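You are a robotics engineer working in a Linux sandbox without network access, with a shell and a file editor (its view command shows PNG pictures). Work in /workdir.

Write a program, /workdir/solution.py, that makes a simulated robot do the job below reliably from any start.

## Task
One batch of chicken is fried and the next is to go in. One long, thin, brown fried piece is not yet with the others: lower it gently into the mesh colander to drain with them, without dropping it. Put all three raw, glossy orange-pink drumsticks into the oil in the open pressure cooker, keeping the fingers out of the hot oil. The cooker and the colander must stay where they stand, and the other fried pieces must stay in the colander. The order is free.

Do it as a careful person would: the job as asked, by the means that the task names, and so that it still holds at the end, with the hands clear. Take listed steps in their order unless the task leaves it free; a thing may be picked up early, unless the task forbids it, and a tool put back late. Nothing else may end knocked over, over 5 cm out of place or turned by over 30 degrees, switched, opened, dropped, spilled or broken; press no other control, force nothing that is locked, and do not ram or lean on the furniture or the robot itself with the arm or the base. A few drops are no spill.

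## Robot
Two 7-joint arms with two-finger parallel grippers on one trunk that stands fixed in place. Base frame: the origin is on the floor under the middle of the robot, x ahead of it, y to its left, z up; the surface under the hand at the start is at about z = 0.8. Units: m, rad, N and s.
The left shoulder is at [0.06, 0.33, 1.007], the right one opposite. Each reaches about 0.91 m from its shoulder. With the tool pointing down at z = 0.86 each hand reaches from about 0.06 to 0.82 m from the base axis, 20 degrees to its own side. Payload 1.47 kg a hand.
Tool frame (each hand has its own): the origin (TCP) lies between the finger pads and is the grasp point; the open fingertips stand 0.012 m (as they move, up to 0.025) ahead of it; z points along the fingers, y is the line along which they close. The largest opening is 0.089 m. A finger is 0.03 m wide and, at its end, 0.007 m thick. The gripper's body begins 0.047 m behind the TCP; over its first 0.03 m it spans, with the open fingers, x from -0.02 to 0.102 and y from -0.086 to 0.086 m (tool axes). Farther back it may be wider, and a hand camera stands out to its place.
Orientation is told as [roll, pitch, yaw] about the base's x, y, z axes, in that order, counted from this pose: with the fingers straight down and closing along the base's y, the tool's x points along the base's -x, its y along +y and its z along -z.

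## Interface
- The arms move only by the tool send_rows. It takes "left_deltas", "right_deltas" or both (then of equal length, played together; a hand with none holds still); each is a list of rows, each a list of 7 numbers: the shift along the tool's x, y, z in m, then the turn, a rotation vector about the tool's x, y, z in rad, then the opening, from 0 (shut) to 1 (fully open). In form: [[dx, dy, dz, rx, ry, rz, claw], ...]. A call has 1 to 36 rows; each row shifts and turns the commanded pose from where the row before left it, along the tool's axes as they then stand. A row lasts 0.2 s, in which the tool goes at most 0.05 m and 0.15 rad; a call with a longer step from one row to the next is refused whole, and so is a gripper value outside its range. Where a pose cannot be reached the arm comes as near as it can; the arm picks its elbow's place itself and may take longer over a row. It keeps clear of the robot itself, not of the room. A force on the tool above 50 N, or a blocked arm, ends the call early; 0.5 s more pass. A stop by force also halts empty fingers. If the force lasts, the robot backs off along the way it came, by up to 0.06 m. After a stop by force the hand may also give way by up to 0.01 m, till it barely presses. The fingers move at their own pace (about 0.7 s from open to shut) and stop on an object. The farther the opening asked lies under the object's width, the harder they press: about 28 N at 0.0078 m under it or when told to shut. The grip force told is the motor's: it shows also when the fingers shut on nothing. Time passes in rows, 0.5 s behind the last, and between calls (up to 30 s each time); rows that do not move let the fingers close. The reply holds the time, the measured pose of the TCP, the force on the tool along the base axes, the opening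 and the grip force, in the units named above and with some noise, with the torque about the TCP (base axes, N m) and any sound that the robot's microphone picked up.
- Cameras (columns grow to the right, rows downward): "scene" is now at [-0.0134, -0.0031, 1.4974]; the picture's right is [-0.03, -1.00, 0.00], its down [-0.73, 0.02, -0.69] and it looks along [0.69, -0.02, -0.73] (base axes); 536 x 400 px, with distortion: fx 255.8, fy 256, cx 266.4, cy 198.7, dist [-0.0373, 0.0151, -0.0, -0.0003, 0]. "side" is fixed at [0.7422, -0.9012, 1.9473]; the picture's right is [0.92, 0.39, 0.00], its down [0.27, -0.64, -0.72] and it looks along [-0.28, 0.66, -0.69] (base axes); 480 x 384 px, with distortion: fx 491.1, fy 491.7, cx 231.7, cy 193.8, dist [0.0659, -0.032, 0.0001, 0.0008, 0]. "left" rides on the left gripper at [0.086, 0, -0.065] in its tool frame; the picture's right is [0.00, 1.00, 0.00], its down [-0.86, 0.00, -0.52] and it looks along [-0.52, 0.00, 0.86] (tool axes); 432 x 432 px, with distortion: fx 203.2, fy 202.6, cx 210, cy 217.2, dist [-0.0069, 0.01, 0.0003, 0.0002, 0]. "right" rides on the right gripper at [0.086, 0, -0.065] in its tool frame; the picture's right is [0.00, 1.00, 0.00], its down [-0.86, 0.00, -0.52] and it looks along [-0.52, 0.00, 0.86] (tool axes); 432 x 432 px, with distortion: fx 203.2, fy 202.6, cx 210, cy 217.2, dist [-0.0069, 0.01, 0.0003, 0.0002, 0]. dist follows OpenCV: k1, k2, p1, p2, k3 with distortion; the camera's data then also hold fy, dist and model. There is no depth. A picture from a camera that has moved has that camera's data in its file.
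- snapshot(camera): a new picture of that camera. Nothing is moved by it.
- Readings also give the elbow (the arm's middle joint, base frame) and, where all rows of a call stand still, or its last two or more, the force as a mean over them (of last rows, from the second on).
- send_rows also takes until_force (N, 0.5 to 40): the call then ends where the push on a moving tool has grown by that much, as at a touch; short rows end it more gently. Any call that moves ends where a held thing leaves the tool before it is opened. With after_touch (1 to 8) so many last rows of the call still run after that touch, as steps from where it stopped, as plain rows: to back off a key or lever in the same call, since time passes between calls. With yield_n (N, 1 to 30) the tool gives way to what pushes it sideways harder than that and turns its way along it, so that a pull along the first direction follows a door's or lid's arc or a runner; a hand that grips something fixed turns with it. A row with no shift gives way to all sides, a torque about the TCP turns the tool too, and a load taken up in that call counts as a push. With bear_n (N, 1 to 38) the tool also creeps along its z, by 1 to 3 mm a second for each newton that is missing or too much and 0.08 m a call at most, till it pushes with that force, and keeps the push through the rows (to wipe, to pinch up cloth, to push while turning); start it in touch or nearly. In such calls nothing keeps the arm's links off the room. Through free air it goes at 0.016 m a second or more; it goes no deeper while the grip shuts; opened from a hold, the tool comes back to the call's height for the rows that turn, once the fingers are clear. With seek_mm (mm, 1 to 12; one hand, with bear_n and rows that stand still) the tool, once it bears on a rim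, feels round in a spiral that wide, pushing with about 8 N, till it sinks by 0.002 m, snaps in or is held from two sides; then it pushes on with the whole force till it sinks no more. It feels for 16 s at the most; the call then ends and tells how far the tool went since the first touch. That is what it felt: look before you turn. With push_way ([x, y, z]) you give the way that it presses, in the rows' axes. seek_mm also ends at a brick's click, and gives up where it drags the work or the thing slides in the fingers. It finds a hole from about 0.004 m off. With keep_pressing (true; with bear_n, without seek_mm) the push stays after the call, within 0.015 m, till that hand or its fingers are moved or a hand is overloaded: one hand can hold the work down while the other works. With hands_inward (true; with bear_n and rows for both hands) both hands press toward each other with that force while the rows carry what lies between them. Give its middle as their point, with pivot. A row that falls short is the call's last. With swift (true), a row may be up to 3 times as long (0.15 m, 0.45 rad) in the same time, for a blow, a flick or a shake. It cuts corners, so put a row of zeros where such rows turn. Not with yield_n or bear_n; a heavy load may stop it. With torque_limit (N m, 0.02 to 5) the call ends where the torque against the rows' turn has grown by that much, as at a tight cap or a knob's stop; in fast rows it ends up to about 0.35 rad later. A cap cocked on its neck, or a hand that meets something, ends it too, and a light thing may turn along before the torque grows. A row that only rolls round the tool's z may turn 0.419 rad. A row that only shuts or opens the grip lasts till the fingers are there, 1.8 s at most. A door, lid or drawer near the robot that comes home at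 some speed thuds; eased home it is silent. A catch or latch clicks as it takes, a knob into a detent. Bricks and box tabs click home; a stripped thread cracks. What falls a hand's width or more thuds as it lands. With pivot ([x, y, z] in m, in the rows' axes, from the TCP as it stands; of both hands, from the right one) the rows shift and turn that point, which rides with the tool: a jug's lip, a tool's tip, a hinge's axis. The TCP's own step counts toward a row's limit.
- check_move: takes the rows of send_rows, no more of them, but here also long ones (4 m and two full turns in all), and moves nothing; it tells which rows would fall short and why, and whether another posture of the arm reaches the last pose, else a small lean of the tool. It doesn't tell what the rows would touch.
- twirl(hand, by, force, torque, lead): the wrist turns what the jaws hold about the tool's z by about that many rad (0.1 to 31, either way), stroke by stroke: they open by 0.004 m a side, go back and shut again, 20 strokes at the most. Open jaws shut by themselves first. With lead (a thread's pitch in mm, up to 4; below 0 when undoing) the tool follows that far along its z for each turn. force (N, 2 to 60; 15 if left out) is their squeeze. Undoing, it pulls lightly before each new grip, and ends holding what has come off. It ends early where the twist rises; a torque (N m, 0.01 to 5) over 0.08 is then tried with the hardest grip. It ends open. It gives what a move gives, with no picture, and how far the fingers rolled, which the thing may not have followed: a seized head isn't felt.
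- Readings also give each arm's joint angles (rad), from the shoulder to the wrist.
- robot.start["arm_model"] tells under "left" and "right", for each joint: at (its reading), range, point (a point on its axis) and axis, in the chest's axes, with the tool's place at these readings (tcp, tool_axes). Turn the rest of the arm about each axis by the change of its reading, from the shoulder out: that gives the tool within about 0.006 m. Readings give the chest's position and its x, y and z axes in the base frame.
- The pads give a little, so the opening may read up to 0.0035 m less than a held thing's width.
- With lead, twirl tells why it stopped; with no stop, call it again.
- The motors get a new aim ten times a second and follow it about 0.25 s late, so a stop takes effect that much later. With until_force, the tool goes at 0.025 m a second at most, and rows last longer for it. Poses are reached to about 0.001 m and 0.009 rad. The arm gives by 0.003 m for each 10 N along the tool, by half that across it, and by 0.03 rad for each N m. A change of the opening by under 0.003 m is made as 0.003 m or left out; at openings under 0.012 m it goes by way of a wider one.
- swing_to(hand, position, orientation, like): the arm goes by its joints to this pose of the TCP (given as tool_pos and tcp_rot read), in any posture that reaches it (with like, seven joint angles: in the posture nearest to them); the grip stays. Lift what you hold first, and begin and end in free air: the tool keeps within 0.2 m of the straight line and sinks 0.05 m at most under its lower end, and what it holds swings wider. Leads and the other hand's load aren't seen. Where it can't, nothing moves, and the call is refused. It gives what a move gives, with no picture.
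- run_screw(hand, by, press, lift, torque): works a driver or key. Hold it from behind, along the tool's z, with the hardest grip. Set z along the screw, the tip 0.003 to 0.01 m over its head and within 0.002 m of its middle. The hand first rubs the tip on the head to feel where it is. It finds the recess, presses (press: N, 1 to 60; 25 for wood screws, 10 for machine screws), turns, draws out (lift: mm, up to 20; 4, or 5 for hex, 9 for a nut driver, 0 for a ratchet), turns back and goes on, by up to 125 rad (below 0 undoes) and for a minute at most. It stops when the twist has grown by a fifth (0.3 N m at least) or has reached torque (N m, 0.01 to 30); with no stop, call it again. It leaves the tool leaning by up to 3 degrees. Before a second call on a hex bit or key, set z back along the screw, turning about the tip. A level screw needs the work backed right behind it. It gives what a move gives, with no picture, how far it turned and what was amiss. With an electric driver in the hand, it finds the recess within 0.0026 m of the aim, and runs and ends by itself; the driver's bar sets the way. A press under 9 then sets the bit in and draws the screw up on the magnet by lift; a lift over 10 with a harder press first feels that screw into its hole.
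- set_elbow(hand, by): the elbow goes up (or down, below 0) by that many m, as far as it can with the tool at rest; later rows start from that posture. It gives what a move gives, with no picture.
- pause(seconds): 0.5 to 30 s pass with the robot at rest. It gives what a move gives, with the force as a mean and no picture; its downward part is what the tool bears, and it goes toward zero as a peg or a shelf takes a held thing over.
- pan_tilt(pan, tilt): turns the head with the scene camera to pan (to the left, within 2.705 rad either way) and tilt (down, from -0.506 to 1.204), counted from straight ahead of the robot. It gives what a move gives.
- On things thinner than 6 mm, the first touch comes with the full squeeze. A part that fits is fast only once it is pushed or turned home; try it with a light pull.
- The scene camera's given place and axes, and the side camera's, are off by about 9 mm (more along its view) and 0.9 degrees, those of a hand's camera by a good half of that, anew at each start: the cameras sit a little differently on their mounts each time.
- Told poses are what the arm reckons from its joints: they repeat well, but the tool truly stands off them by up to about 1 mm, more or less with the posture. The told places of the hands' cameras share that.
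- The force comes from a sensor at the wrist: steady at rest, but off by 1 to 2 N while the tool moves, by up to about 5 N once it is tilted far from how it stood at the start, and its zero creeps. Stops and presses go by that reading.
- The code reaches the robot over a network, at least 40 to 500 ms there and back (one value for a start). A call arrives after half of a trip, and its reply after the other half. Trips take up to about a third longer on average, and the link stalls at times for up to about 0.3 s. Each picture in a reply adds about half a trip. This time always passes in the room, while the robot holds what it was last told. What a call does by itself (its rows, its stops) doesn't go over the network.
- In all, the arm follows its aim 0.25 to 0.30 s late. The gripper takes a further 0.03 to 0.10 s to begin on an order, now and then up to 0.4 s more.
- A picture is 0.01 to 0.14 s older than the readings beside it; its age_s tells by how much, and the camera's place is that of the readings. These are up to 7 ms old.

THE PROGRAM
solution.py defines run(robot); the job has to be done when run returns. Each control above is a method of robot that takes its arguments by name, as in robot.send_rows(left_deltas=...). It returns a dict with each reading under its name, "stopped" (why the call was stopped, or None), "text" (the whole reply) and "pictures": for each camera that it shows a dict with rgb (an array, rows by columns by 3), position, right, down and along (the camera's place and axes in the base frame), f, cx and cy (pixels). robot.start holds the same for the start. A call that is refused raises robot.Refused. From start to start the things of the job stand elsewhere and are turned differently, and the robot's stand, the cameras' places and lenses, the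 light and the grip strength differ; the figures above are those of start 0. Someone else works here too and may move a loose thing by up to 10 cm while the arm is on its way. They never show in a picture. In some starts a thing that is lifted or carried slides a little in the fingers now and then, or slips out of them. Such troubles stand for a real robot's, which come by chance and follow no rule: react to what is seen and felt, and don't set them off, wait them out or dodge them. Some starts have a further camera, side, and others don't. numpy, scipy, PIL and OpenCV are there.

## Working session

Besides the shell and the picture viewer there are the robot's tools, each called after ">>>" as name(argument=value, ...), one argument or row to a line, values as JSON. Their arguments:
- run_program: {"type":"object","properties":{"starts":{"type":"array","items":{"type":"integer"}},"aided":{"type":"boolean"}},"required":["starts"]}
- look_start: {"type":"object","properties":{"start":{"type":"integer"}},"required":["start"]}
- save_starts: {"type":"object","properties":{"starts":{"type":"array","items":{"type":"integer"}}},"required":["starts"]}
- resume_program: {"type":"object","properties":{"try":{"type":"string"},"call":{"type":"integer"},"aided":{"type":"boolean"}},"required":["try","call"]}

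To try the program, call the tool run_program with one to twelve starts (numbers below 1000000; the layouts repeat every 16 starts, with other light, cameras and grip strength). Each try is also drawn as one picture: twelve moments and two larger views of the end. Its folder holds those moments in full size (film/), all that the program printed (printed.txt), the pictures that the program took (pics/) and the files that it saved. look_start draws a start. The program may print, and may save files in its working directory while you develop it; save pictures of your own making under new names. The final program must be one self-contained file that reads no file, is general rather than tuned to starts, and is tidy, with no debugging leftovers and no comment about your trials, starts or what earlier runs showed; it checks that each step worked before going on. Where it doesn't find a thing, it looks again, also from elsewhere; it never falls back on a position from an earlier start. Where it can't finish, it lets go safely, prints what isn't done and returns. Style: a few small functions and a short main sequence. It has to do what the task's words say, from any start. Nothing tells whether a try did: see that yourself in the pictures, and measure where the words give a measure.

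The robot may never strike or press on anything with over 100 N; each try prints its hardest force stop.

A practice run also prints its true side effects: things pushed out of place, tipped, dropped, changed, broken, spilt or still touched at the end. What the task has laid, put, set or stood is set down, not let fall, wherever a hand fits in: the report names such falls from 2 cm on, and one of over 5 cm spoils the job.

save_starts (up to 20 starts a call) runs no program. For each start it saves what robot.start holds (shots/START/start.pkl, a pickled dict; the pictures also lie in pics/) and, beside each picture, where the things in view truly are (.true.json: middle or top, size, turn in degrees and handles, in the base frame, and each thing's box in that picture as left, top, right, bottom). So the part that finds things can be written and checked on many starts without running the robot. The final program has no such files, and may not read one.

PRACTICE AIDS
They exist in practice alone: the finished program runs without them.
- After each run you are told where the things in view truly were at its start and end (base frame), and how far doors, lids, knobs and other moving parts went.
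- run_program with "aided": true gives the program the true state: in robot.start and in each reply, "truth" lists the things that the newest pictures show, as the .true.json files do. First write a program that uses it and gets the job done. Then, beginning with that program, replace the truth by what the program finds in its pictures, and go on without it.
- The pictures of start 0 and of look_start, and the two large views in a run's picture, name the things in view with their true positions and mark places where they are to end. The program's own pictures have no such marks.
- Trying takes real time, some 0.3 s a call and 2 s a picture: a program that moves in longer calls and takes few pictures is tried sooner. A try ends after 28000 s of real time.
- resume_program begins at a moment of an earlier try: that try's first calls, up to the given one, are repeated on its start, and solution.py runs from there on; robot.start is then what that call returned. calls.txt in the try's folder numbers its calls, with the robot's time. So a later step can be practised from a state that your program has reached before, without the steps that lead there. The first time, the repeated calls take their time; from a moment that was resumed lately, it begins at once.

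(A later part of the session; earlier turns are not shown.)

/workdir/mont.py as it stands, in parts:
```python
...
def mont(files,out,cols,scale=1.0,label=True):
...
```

>>> run_program(
  starts=[52008,52009,52010,52011,52012,52013,52014,52015],
)

```text
start 52008: the program ran to its end; ended at 293 s after 171 calls; force stops 0; side effects: marinated drumstick was let fall 3 cm into its place; marinated drumstick was let fall 2 cm into its place; marinated drumstick was let fall 2 cm into its place; picture: runs/038_start52008/film.png
truly, at the start (base frame, m): long fried chicken piece middle [0.351, -0.333, 0.819], turned -90.0 degrees; colander top [0.609, -0.002, 0.916], turned -90.0 degrees; marinated drumstick middle [0.369, 0.217, 0.822], turned -82.0 degrees; cooker top [0.672, 0.24, 0.935], turned -83.0 degrees; marinated drumstick middle [0.253, 0.263, 0.82], turned -167.0 degrees; marinated drumstick middle [0.436, -0.023, 0.82], turned -74.0 degrees; fried drumstick middle [0.565, -0.012, 0.936], turned -90.0 degrees; fried thigh middle [0.615, -0.061, 0.938], turned -90.0 degrees; mesh colander middle [0.609, -0.002, 0.945], turned -90.0 degrees; middle burner knob middle [0.517, -0.08, 0.858], turned to -0.0 degrees (shut 0.0, open 170.0); fried thigh middle [0.594, 0.055, 0.943], turned -90.0 degrees; pressure cooker middle [0.664, 0.303, 0.993], turned -83.0 degrees; right burner knob middle [0.511, -0.243, 0.858], turned to -0.0 degrees (shut 0.0, open 170.0); fried drumstick middle [0.631, -0.003, 0.938], turned -90.0 degrees; left burner knob middle [0.525, 0.15, 0.858], turned to -0.0 degrees (shut 0.0, open 170.0); small fried chicken piece middle [0.642, 0.073, 0.944], turned -89.0 degrees
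truly, at the end (base frame, m): long fried chicken piece middle [0.619, 0.004, 0.976], turned 96.0 degrees; colander top [0.609, -0.002, 0.916], turned -90.0 degrees; marinated drumstick middle [0.687, 0.185, 0.957], turned 10.0 degrees; cooker top [0.672, 0.24, 0.935], turned -83.0 degrees; marinated drumstick middle [0.676, 0.304, 0.955], turned 0.0 degrees; marinated drumstick middle [0.669, 0.25, 0.955], turned -7.0 degrees; egg bowl middle [0.565, -0.56, 0.835], turned -90.0 degrees; steel plate middle [0.35, -0.338, 0.811], turned -90.0 degrees; raw chicken plate middle [0.535, 0.535, 0.809], turned -90.0 degrees; skimmer middle [0.33, 0.673, 0.802], turned -90.0 degrees
truly, parts that move: middle burner knob turns from 0 (shut) to 170 (open) degrees: -0 at the start, -0 to -0 on the way, -0 at the end; right burner knob turns from 0 (shut) to 170 (open) degrees: -0 at the start, -0 to -0 on the way, -0 at the end; left burner knob turns from 0 (shut) to 170 (open) degrees: -0 at the start, -0 to -0 on the way, -0 at the end; left pan cupboard door turns from 0 (shut) to 108 (open) degrees: 0 at the start, 0 to 0 on the way, 0 at the end
All drumsticks are in the oil.
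The fried piece is in the colander.

start 52009: the program ran to its end; ended at 296 s after 147 calls; force stops 0; side effects: marinated drumstick was let fall 2 cm into its place; picture: runs/038_start52009/film.png
truly, at the start (base frame, m): long fried chicken piece middle [0.351, -0.093, 0.819], turned -90.0 degrees; colander top [0.609, -0.002, 0.916], turned -90.0 degrees; marinated drumstick middle [0.368, 0.422, 0.822], turned -91.0 degrees; cooker top [0.672, 0.24, 0.935], turned -83.0 degrees; marinated drumstick middle [0.248, 0.355, 0.82], turned 113.0 degrees; marinated drumstick middle [0.401, 0.095, 0.82], turned 178.0 degrees; fried drumstick middle [0.565, -0.012, 0.936], turned -90.0 degrees; mesh colander middle [0.609, -0.002, 0.945], turned -90.0 degrees; fried thigh middle [0.594, 0.055, 0.943], turned -90.0 degrees; fried thigh middle [0.615, -0.061, 0.938], turned -90.0 degrees; middle burner knob middle [0.517, -0.08, 0.858], turned to -0.0 degrees (shut 0.0, open 170.0); steel plate middle [0.35, -0.098, 0.811], turned -90.0 degrees; fried drumstick middle [0.631, -0.003, 0.938], turned -90.0 degrees
truly, at the end (base frame, m): long fried chicken piece middle [0.622, 0.0, 0.976], turned 109.0 degrees; colander top [0.609, -0.002, 0.916], turned -90.0 degrees; marinated drumstick middle [0.682, 0.186, 0.957], turned 13.0 degrees; cooker top [0.672, 0.24, 0.935], turned -83.0 degrees; marinated drumstick middle [0.677, 0.299, 0.955], turned -1.0 degrees; marinated drumstick middle [0.66, 0.246, 0.955], turned 3.0 degrees; egg bowl middle [0.565, -0.56, 0.835], turned -90.0 degrees; raw chicken plate middle [0.535, 0.535, 0.809], turned -90.0 degrees; skimmer middle [0.33, 0.673, 0.802], turned -90.0 degrees
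truly, parts that move: middle burner knob turns from 0 (shut) to 170 (open) degrees: -0 at the start, -0 to -0 on the way, -0 at the end; right burner knob turns from 0 (shut) to 170 (open) degrees: -0 at the start, -0 to -0 on the way, -0 at the end; left burner knob turns from 0 (shut) to 170 (open) degrees: -0 at the start, -0 to -0 on the way, -0 at the end; left pan cupboard door turns from 0 (shut) to 108 (open) degrees: 0 at the start, 0 to 0 on the way, 0 at the end
All drumsticks are in the oil.
The fried piece is in the colander.

start 52010: the program ran to its end; ended at 330 s after 167 calls; force stops 0; side effects: marinated drumstick was let fall 2 cm into its place; picture: runs/038_start52010/film.png
truly, at the start (base frame, m): long fried chicken piece middle [0.351, -0.356, 0.819], turned -90.0 degrees; colander top [0.609, 0.048, 0.916], turned -90.0 degrees; marinated drumstick middle [0.211, 0.118, 0.822], turned -90.0 degrees; cooker top [0.672, 0.29, 0.935], turned -83.0 degrees; marinated drumstick middle [0.425, 0.283, 0.82], turned -164.0 degrees; marinated drumstick middle [0.411, -0.042, 0.82], turned 11.0 degrees; fried drumstick middle [0.565, 0.038, 0.936], turned -90.0 degrees; fried thigh middle [0.615, -0.011, 0.938], turned -90.0 degrees; middle burner knob middle [0.517, -0.03, 0.858], turned to -0.0 degrees (shut 0.0, open 170.0); mesh colander middle [0.609, 0.048, 0.945], turned -90.0 degrees; right burner knob middle [0.511, -0.193, 0.858], turned to -0.0 degrees (shut 0.0, open 170.0)
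truly, at the end (base frame, m): long fried chicken piece middle [0.621, 0.048, 0.976], turned 107.0 degrees; colander top [0.609, 0.048, 0.916], turned -90.0 degrees; marinated drumstick middle [0.679, 0.353, 0.957], turned -3.0 degrees; cooker top [0.672, 0.29, 0.935], turned -83.0 degrees; marinated drumstick middle [0.686, 0.234, 0.955], turned 18.0 degrees; marinated drumstick middle [0.677, 0.298, 0.955], turned -7.0 degrees; steel plate middle [0.35, -0.361, 0.811], turned -90.0 degrees; egg bowl middle [0.565, -0.51, 0.835], turned -90.0 degrees; pressure cooker middle [0.664, 0.353, 0.993], turned -83.0 degrees; raw chicken plate middle [0.535, 0.585, 0.809], turned -90.0 degrees
truly, parts that move: middle burner knob turns from 0 (shut) to 170 (open) degrees: -0 at the start, -0 to -0 on the way, -0 at the end; right burner knob turns from 0 (shut) to 170 (open) degrees: -0 at the start, -0 to -0 on the way, -0 at the end; left burner knob turns from 0 (shut) to 170 (open) degrees: -0 at the start, -0 to -0 on the way, -0 at the end; right pan cupboard door turns from 0 (shut) to 108 (open) degrees: 0 at the start, 0 to 0 on the way, 0 at the end
All drumsticks are in the oil.
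The fried piece is in the colander.

start 52011: the program ran to its end; ended at 299 s after 148 calls; force stops 0; side effects: marinated drumstick was let fall 2 cm into its place; marinated drumstick was let fall 2 cm into its place; picture: runs/038_start52011/film.png
truly, at the start (base frame, m): long fried chicken piece middle [0.351, -0.009, 0.819], turned -90.0 degrees; colander top [0.609, 0.048, 0.916], turned -90.0 degrees; marinated drumstick middle [0.395, 0.415, 0.822], turned -158.0 degrees; cooker top [0.672, 0.29, 0.935], turned -83.0 degrees; marinated drumstick middle [0.229, 0.487, 0.82], turned 82.0 degrees; marinated drumstick middle [0.345, 0.169, 0.82], turned -128.0 degrees; fried drumstick middle [0.565, 0.038, 0.936], turned -90.0 degrees; fried thigh middle [0.594, 0.105, 0.943], turned -90.0 degrees; mesh colander middle [0.609, 0.048, 0.945], turned -90.0 degrees; fried thigh middle [0.615, -0.011, 0.938], turned -90.0 degrees; middle burner knob middle [0.517, -0.03, 0.858], turned to -0.0 degrees (shut 0.0, open 170.0); fried drumstick middle [0.631, 0.047, 0.938], turned -90.0 degrees; steel plate middle [0.35, -0.014, 0.811], turned -90.0 degrees
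truly, at the end (base frame, m): long fried chicken piece middle [0.621, 0.049, 0.976], turned 108.0 degrees; colander top [0.609, 0.048, 0.916], turned -90.0 degrees; marinated drumstick middle [0.693, 0.293, 0.957], turned -7.0 degrees; cooker top [0.672, 0.29, 0.935], turned -83.0 degrees; marinated drumstick middle [0.672, 0.347, 0.955], turned 0.0 degrees; marinated drumstick middle [0.685, 0.241, 0.955], turned 10.0 degrees; egg bowl middle [0.565, -0.51, 0.835], turned -90.0 degrees; pressure cooker middle [0.664, 0.353, 0.993], turned -83.0 degrees; raw chicken plate middle [0.535, 0.585, 0.809], turned -90.0 degrees
truly, parts that move: middle burner knob turns from 0 (shut) to 170 (open) degrees: -0 at the start, -0 to -0 on the way, -0 at the end; right burner knob turns from 0 (shut) to 170 (open) degrees: -0 at the start, -0 to -0 on the way, -0 at the end; left burner knob turns from 0 (shut) to 170 (open) degrees: -0 at the start, -0 to -0 on the way, -0 at the end; left pan cupboard door turns from 0 (shut) to 108 (open) degrees: 0 at the start, 0 to 0 on the way, 0 at the end
All drumsticks are in the oil.
The fried piece is in the colander.

start 52012: the program ran to its end; ended at 302 s after 170 calls; force stops 0; side effects: marinated drumstick was let fall 2 cm into its place; marinated drumstick was let fall 2 cm into its place; picture: runs/038_start52012/film.png
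truly, at the start (base frame, m): long fried chicken piece middle [0.351, -0.175, 0.819], turned -90.0 degrees; colander top [0.609, -0.002, 0.916], turned -90.0 degrees; marinated drumstick middle [0.389, 0.392, 0.822], turned -13.0 degrees; cooker top [0.672, 0.24, 0.935], turned -83.0 degrees; marinated drumstick middle [0.239, 0.226, 0.82], turned 92.0 degrees; marinated drumstick middle [0.319, -0.002, 0.82], turned -71.0 degrees; fried drumstick middle [0.565, -0.012, 0.936], turned -90.0 degrees; fried thigh middle [0.594, 0.055, 0.943], turned -90.0 degrees; mesh colander middle [0.609, -0.002, 0.945], turned -90.0 degrees
truly, at the end (base frame, m): long fried chicken piece middle [0.62, 0.001, 0.976], turned 105.0 degrees; colander top [0.609, -0.002, 0.916], turned -90.0 degrees; marinated drumstick middle [0.669, 0.246, 0.957], turned -3.0 degrees; cooker top [0.672, 0.24, 0.935], turned -83.0 degrees; marinated drumstick middle [0.679, 0.299, 0.955], turned -3.0 degrees; marinated drumstick middle [0.687, 0.194, 0.955], turned 10.0 degrees; egg bowl middle [0.565, -0.56, 0.835], turned -90.0 degrees; raw chicken plate middle [0.535, 0.535, 0.809], turned -90.0 degrees; skimmer middle [0.33, 0.673, 0.802], turned -90.0 degrees
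truly, parts that move: right burner knob turns from 0 (shut) to 170 (open) degrees: -0 at the start, -0 to -0 on the way, -0 at the end; middle burner knob turns from 0 (shut) to 170 (open) degrees: -0 at the start, -0 to -0 on the way, -0 at the end; left burner knob turns from 0 (shut) to 170 (open) degrees: -0 at the start, -0 to -0 on the way, -0 at the end; left pan cupboard door turns from 0 (shut) to 108 (open) degrees: 0 at the start, 0 to 0 on the way, 0 at the end
All drumsticks are in the oil.
The fried piece is in the colander.

start 52013: the program ran to its end; ended at 372 s after 175 calls; force stops 0; side effects: marinated drumstick was let fall 2 cm into its place; marinated drumstick was let fall 2 cm into its place; picture: runs/038_start52013/film.png
truly, at the start (base frame, m): long fried chicken piece middle [0.351, -0.092, 0.819], turned -90.0 degrees; colander top [0.609, 0.048, 0.916], turned -90.0 degrees; marinated drumstick middle [0.454, 0.391, 0.822], turned 22.0 degrees; cooker top [0.672, 0.29, 0.935], turned -83.0 degrees; marinated drumstick middle [0.269, 0.421, 0.82], turned -28.0 degrees; marinated drumstick middle [0.302, 0.098, 0.82], turned 173.0 degrees; fried drumstick middle [0.565, 0.038, 0.936], turned -90.0 degrees; mesh colander middle [0.609, 0.048, 0.945], turned -90.0 degrees; fried thigh middle [0.594, 0.105, 0.943], turned -90.0 degrees; fried thigh middle [0.615, -0.011, 0.938], turned -90.0 degrees; middle burner knob middle [0.517, -0.03, 0.858], turned to -0.0 degrees (shut 0.0, open 170.0); fried drumstick middle [0.631, 0.047, 0.938], turned -90.0 degrees; steel plate middle [0.35, -0.097, 0.811], turned -90.0 degrees
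truly, at the end (base frame, m): long fried chicken piece middle [0.621, 0.051, 0.976], turned 109.0 degrees; colander top [0.609, 0.048, 0.916], turned -90.0 degrees; marinated drumstick middle [0.67, 0.291, 0.957], turned -6.0 degrees; cooker top [0.672, 0.29, 0.935], turned -83.0 degrees; marinated drumstick middle [0.684, 0.348, 0.955], turned -4.0 degrees; marinated drumstick middle [0.691, 0.237, 0.955], turned 9.0 degrees; egg bowl middle [0.565, -0.51, 0.835], turned -90.0 degrees; pressure cooker middle [0.664, 0.353, 0.993], turned -83.0 degrees; raw chicken plate middle [0.535, 0.585, 0.809], turned -90.0 degrees
truly, parts that move: middle burner knob turns from 0 (shut) to 170 (open) degrees: -0 at the start, -0 to -0 on the way, -0 at the end; right burner knob turns from 0 (shut) to 170 (open) degrees: -0 at the start, -0 to -0 on the way, -0 at the end; left burner knob turns from 0 (shut) to 170 (open) degrees: -0 at the start, -0 to -0 on the way, -0 at the end; left pan cupboard door turns from 0 (shut) to 108 (open) degrees: 0 at the start, 0 to 0 on the way, 0 at the end
All drumsticks are in the oil.
The fried piece is in the colander.

start 52014: the program ran to its end; ended at 296 s after 171 calls; force stops 0; side effects: marinated drumstick was let fall 2 cm into its place; marinated drumstick was let fall 2 cm into its place; marinated drumstick was let fall 2 cm into its place; picture: runs/038_start52014/film.png
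truly, at the start (base frame, m): long fried chicken piece middle [0.269, -0.225, 0.819], turned -90.0 degrees; colander top [0.609, -0.002, 0.916], turned -90.0 degrees; marinated drumstick middle [0.423, 0.306, 0.822], turned -50.0 degrees; cooker top [0.672, 0.24, 0.935], turned -83.0 degrees; marinated drumstick middle [0.241, 0.376, 0.82], turned -5.0 degrees; marinated drumstick middle [0.391, 0.146, 0.82], turned 166.0 degrees; fried drumstick middle [0.565, -0.012, 0.936], turned -90.0 degrees; mesh colander middle [0.609, -0.002, 0.945], turned -90.0 degrees; fried thigh middle [0.594, 0.055, 0.943], turned -90.0 degrees; fried thigh middle [0.615, -0.061, 0.938], turned -90.0 degrees; middle burner knob middle [0.517, -0.08, 0.858], turned to -0.0 degrees (shut 0.0, open 170.0); fried drumstick middle [0.631, -0.003, 0.938], turned -90.0 degrees
truly, at the end (base frame, m): long fried chicken piece middle [0.62, -0.003, 0.976], turned 103.0 degrees; colander top [0.609, -0.002, 0.916], turned -90.0 degrees; marinated drumstick middle [0.671, 0.24, 0.957], turned -9.0 degrees; cooker top [0.672, 0.24, 0.935], turned -83.0 degrees; marinated drumstick middle [0.676, 0.298, 0.955], turned -3.0 degrees; marinated drumstick middle [0.689, 0.187, 0.955], turned 11.0 degrees; egg bowl middle [0.565, -0.56, 0.835], turned -90.0 degrees; raw chicken plate middle [0.535, 0.535, 0.809], turned -90.0 degrees; skimmer middle [0.33, 0.673, 0.802], turned -90.0 degrees
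truly, parts that move: middle burner knob turns from 0 (shut) to 170 (open) degrees: -0 at the start, -0 to -0 on the way, -0 at the end; right burner knob turns from 0 (shut) to 170 (open) degrees: -0 at the start, -0 to -0 on the way, -0 at the end; left burner knob turns from 0 (shut) to 170 (open) degrees: -0 at the start, -0 to -0 on the way, -0 at the end; left pan cupboard door turns from 0 (shut) to 108 (open) degrees: 0 at the start, 0 to 0 on the way, 0 at the end
All drumsticks are in the oil.
The fried piece is in the colander.

start 52015: the program ran to its end; ended at 264 s after 147 calls; force stops 0; side effects: marinated drumstick was let fall 3 cm into its place; marinated drumstick was let fall 3 cm into its place; picture: runs/038_start52015/film.png
truly, at the start (base frame, m): long fried chicken piece middle [0.351, -0.328, 0.819], turned -90.0 degrees; colander top [0.609, -0.002, 0.916], turned -90.0 degrees; marinated drumstick middle [0.365, 0.152, 0.822], turned 147.0 degrees; marinated drumstick middle [0.316, 0.299, 0.82], turned -101.0 degrees; marinated drumstick middle [0.301, -0.084, 0.82], turned -163.0 degrees; fried drumstick middle [0.565, -0.012, 0.936], turned -90.0 degrees; fried thigh middle [0.615, -0.061, 0.938], turned -90.0 degrees; mesh colander middle [0.609, -0.002, 0.945], turned -90.0 degrees; middle burner knob middle [0.517, -0.08, 0.858], turned to -0.0 degrees (shut 0.0, open 170.0); fried thigh middle [0.594, 0.055, 0.943], turned -90.0 degrees; pressure cooker middle [0.664, 0.303, 0.993], turned -83.0 degrees; right burner knob middle [0.511, -0.243, 0.858], turned to -0.0 degrees (shut 0.0, open 170.0); left burner knob middle [0.525, 0.15, 0.858], turned to -0.0 degrees (shut 0.0, open 170.0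); fried drumstick middle [0.631, -0.003, 0.938], turned -90.0 degrees; small fried chicken piece middle [0.642, 0.073, 0.944], turned -89.0 degrees; pan support middle [0.632, -0.289, 0.912], turned -94.0 degrees
truly, at the end (base frame, m): long fried chicken piece middle [0.622, 0.0, 0.976], turned 108.0 degrees; colander top [0.609, -0.002, 0.916], turned -90.0 degrees; marinated drumstick middle [0.694, 0.25, 0.957], turned -4.0 degrees; cooker top [0.672, 0.24, 0.935], turned -83.0 degrees; marinated drumstick middle [0.681, 0.183, 0.955], turned 9.0 degrees; marinated drumstick middle [0.676, 0.306, 0.955], turned -7.0 degrees; egg bowl middle [0.565, -0.56, 0.835], turned -90.0 degrees; steel plate middle [0.35, -0.333, 0.811], turned -90.0 degrees; raw chicken plate middle [0.535, 0.535, 0.809], turned -90.0 degrees; skimmer middle [0.33, 0.673, 0.802], turned -90.0 degrees
truly, parts that move: middle burner knob turns from 0 (shut) to 170 (open) degrees: -0 at the start, -0 to -0 on the way, -0 at the end; right burner knob turns from 0 (shut) to 170 (open) degrees: -0 at the start, -0 to -0 on the way, -0 at the end; left burner knob turns from 0 (shut) to 170 (open) degrees: -0 at the start, -0 to -0 on the way, -0 at the end; right pan cupboard door turns from 0 (shut) to 108 (open) degrees: 0 at the start, 0 to 0 on the way, 0 at the end
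All drumsticks are in the oil.
The fried piece is in the colander.
```

```bash
cd /workdir && cat mont.py; ls runs/037_start52000/pics | tr '\n' ' '; ls runs/037_start52000/film | tr '\n' ' '; cat runs/03[78]_*/printed.txt | sort | uniq -c
```

```text
import sys,cv2,numpy as np
def mont(files,out,cols,scale=1.0,label=True):
    ims=[cv2.imread(f) if isinstance(f,str) else f for f in files]
    ims=[cv2.resize(i,None,fx=scale,fy=scale,interpolation=cv2.INTER_CUBIC if scale>1 else cv2.INTER_AREA) for i in ims]
    h=max(i.shape[0] for i in ims);w=max(i.shape[1] for i in ims)
    rows=(len(ims)+cols-1)//cols
    M=np.zeros((rows*h,cols*w,3),np.uint8)
    for k,i in enumerate(ims):
        if label and isinstance(files[k],str): cv2.putText(i,files[k][-34:],(3,12),0,0.42,(0,255,255),1)
        M[k//cols*h:k//cols*h+i.shape[0],k%cols*w:k%cols*w+i.shape[1]]=i
    cv2.imwrite(out,M)
if __name__=='__main__':
    mont(sys.argv[4:],sys.argv[1],int(sys.argv[2]),float(sys.argv[3]))
000_left.json 000_left.png 000_right.json 000_right.png 000_scene.json 000_scene.png 000_side.json 000_side.png 002_right.json 002_right.png 005_right.json 005_right.png 007_right.json 007_right.png 011_left.json 011_left.png 014_left.json 014_left.png 016_left.json 016_left.png 019_left.json 019_left.png 021_left.json 021_left.png 024_left.json 024_left.png 029_left.json 029_left.png 051_left.json 051_left.png 060_left.json 060_left.png 062_left.json 062_left.png 067_left.json 067_left.png 093_left.json 093_left.png 097_left.json 097_left.png 118_left.json 118_left.png 127_left.json 127_left.png 129_left.json 129_left.png 132_left.json 132_left.png 155_left.json 155_left.png 159_left.json 159_left.png 178_left.json 178_left.png 186_left.json 186_left.png 189_right.json 189_right.png 193_right.json 193_right.png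 210_right.json 210_right.png 220_right.json 220_right.png 222_right.json 222_right.png 225_right.json 225_right.png 227_right.json 227_right.png 229_right.json 229_right.png 00_0s.png 01_24s.png 02_51s.png 03_70s.png 04_95s.png 05_119s.png 06_141s.png 07_177s.png 08_209s.png 09_251s.png 10_318s.png 11_370s.png      16 All drumsticks are in the oil.
     16 The fried piece is in the colander.
```

```bash
cd /workdir && cat > t18.py <<'EOF'
import glob,json,numpy as np,cv2
from mont import mont
pots=[];cols=[]
for d in sorted(glob.glob('runs/03[78]_*')):
    f=sorted(glob.glob(d+'/pics/*_left.png'))[-1]
    im=cv2.imread(f)[110:330,100:320].copy(); cv2.putText(im,d[-5:],(3,14),0,0.5,(0,255,255),1); pots.append(im)
mont(pots,'end_pots.png',8,0.8)
mont([sorted(glob.glob(d+'/film/*.png'))[-1] for d in sorted(glob.glob('runs/03[78]_*'))],'end_scenes.png',4,0.7)
EOF
python t18.py; cmp solution.py core.py && cmp solution.py runs/038_start52015/solution.py && echo same
```

```text
same
```

View /workdir/end_pots.png

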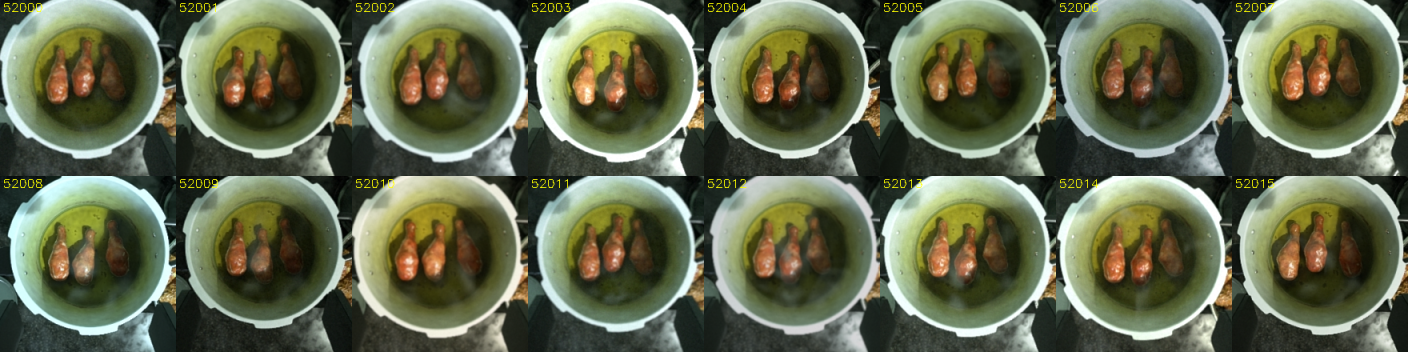

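View /workdir/end_scenes.png

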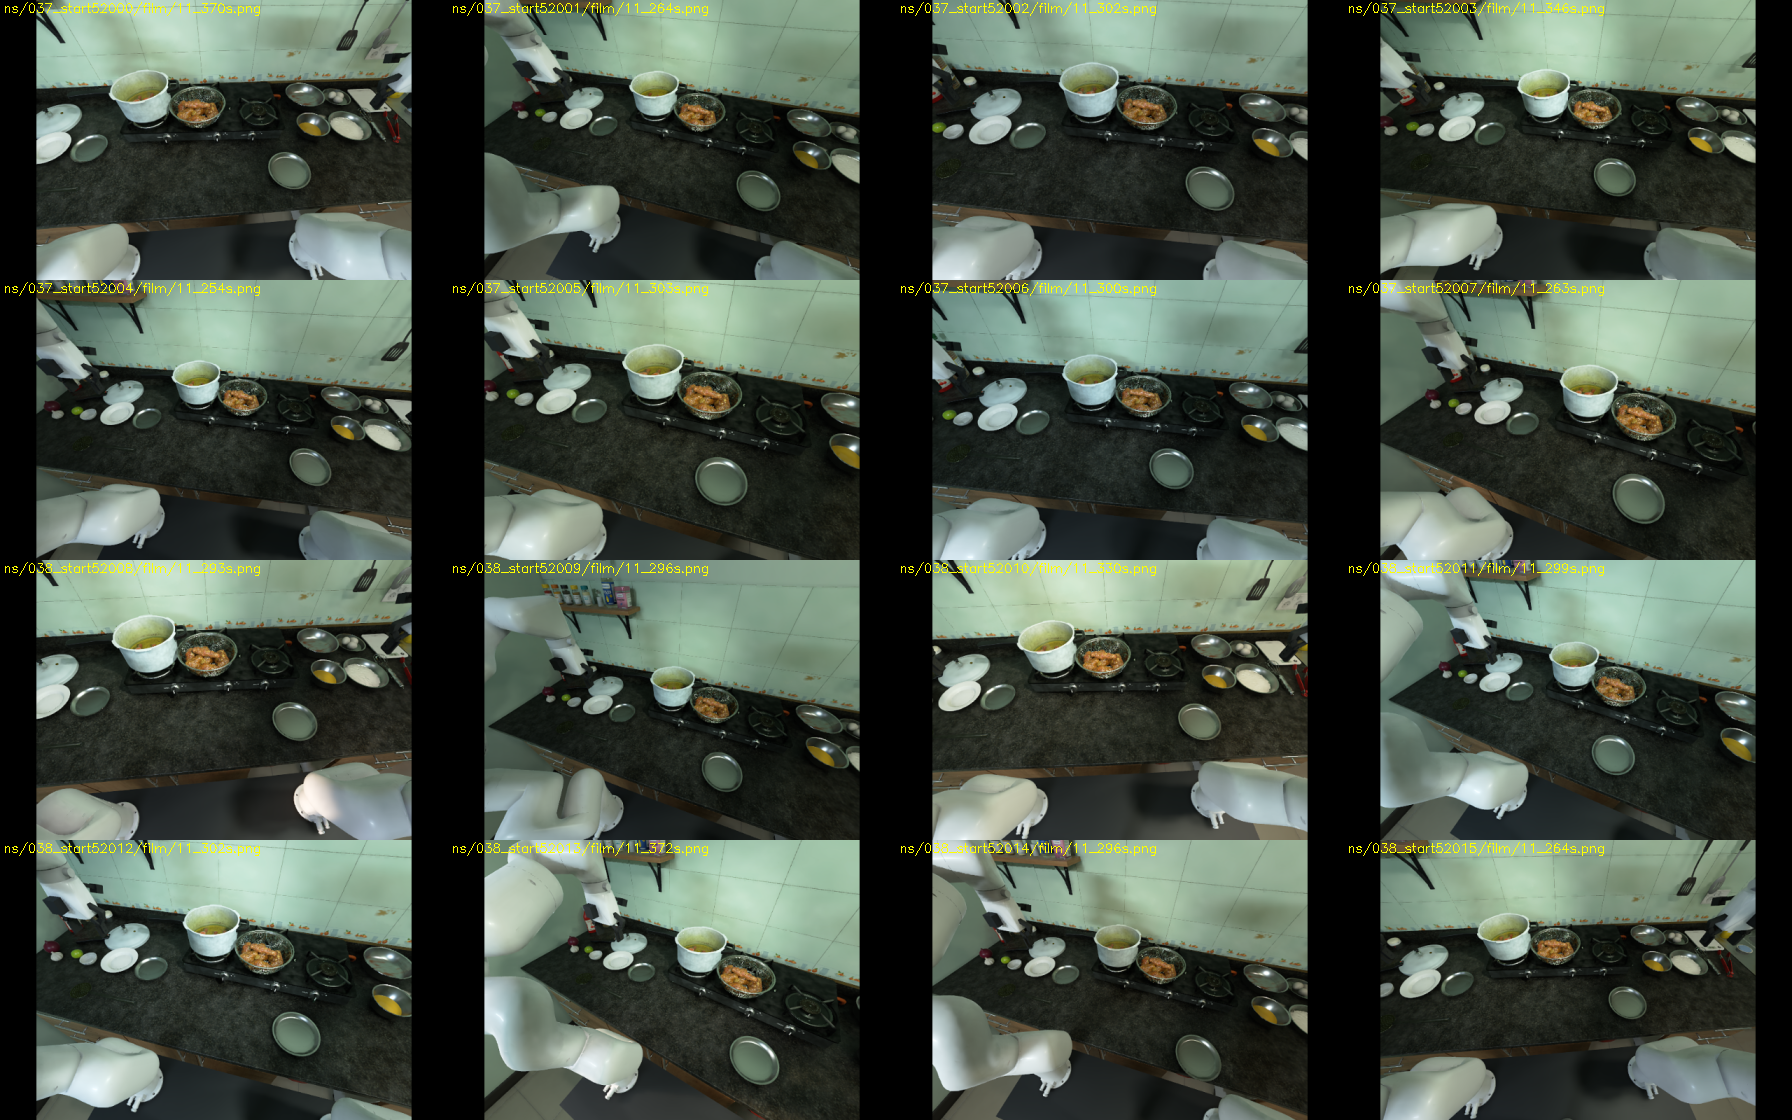

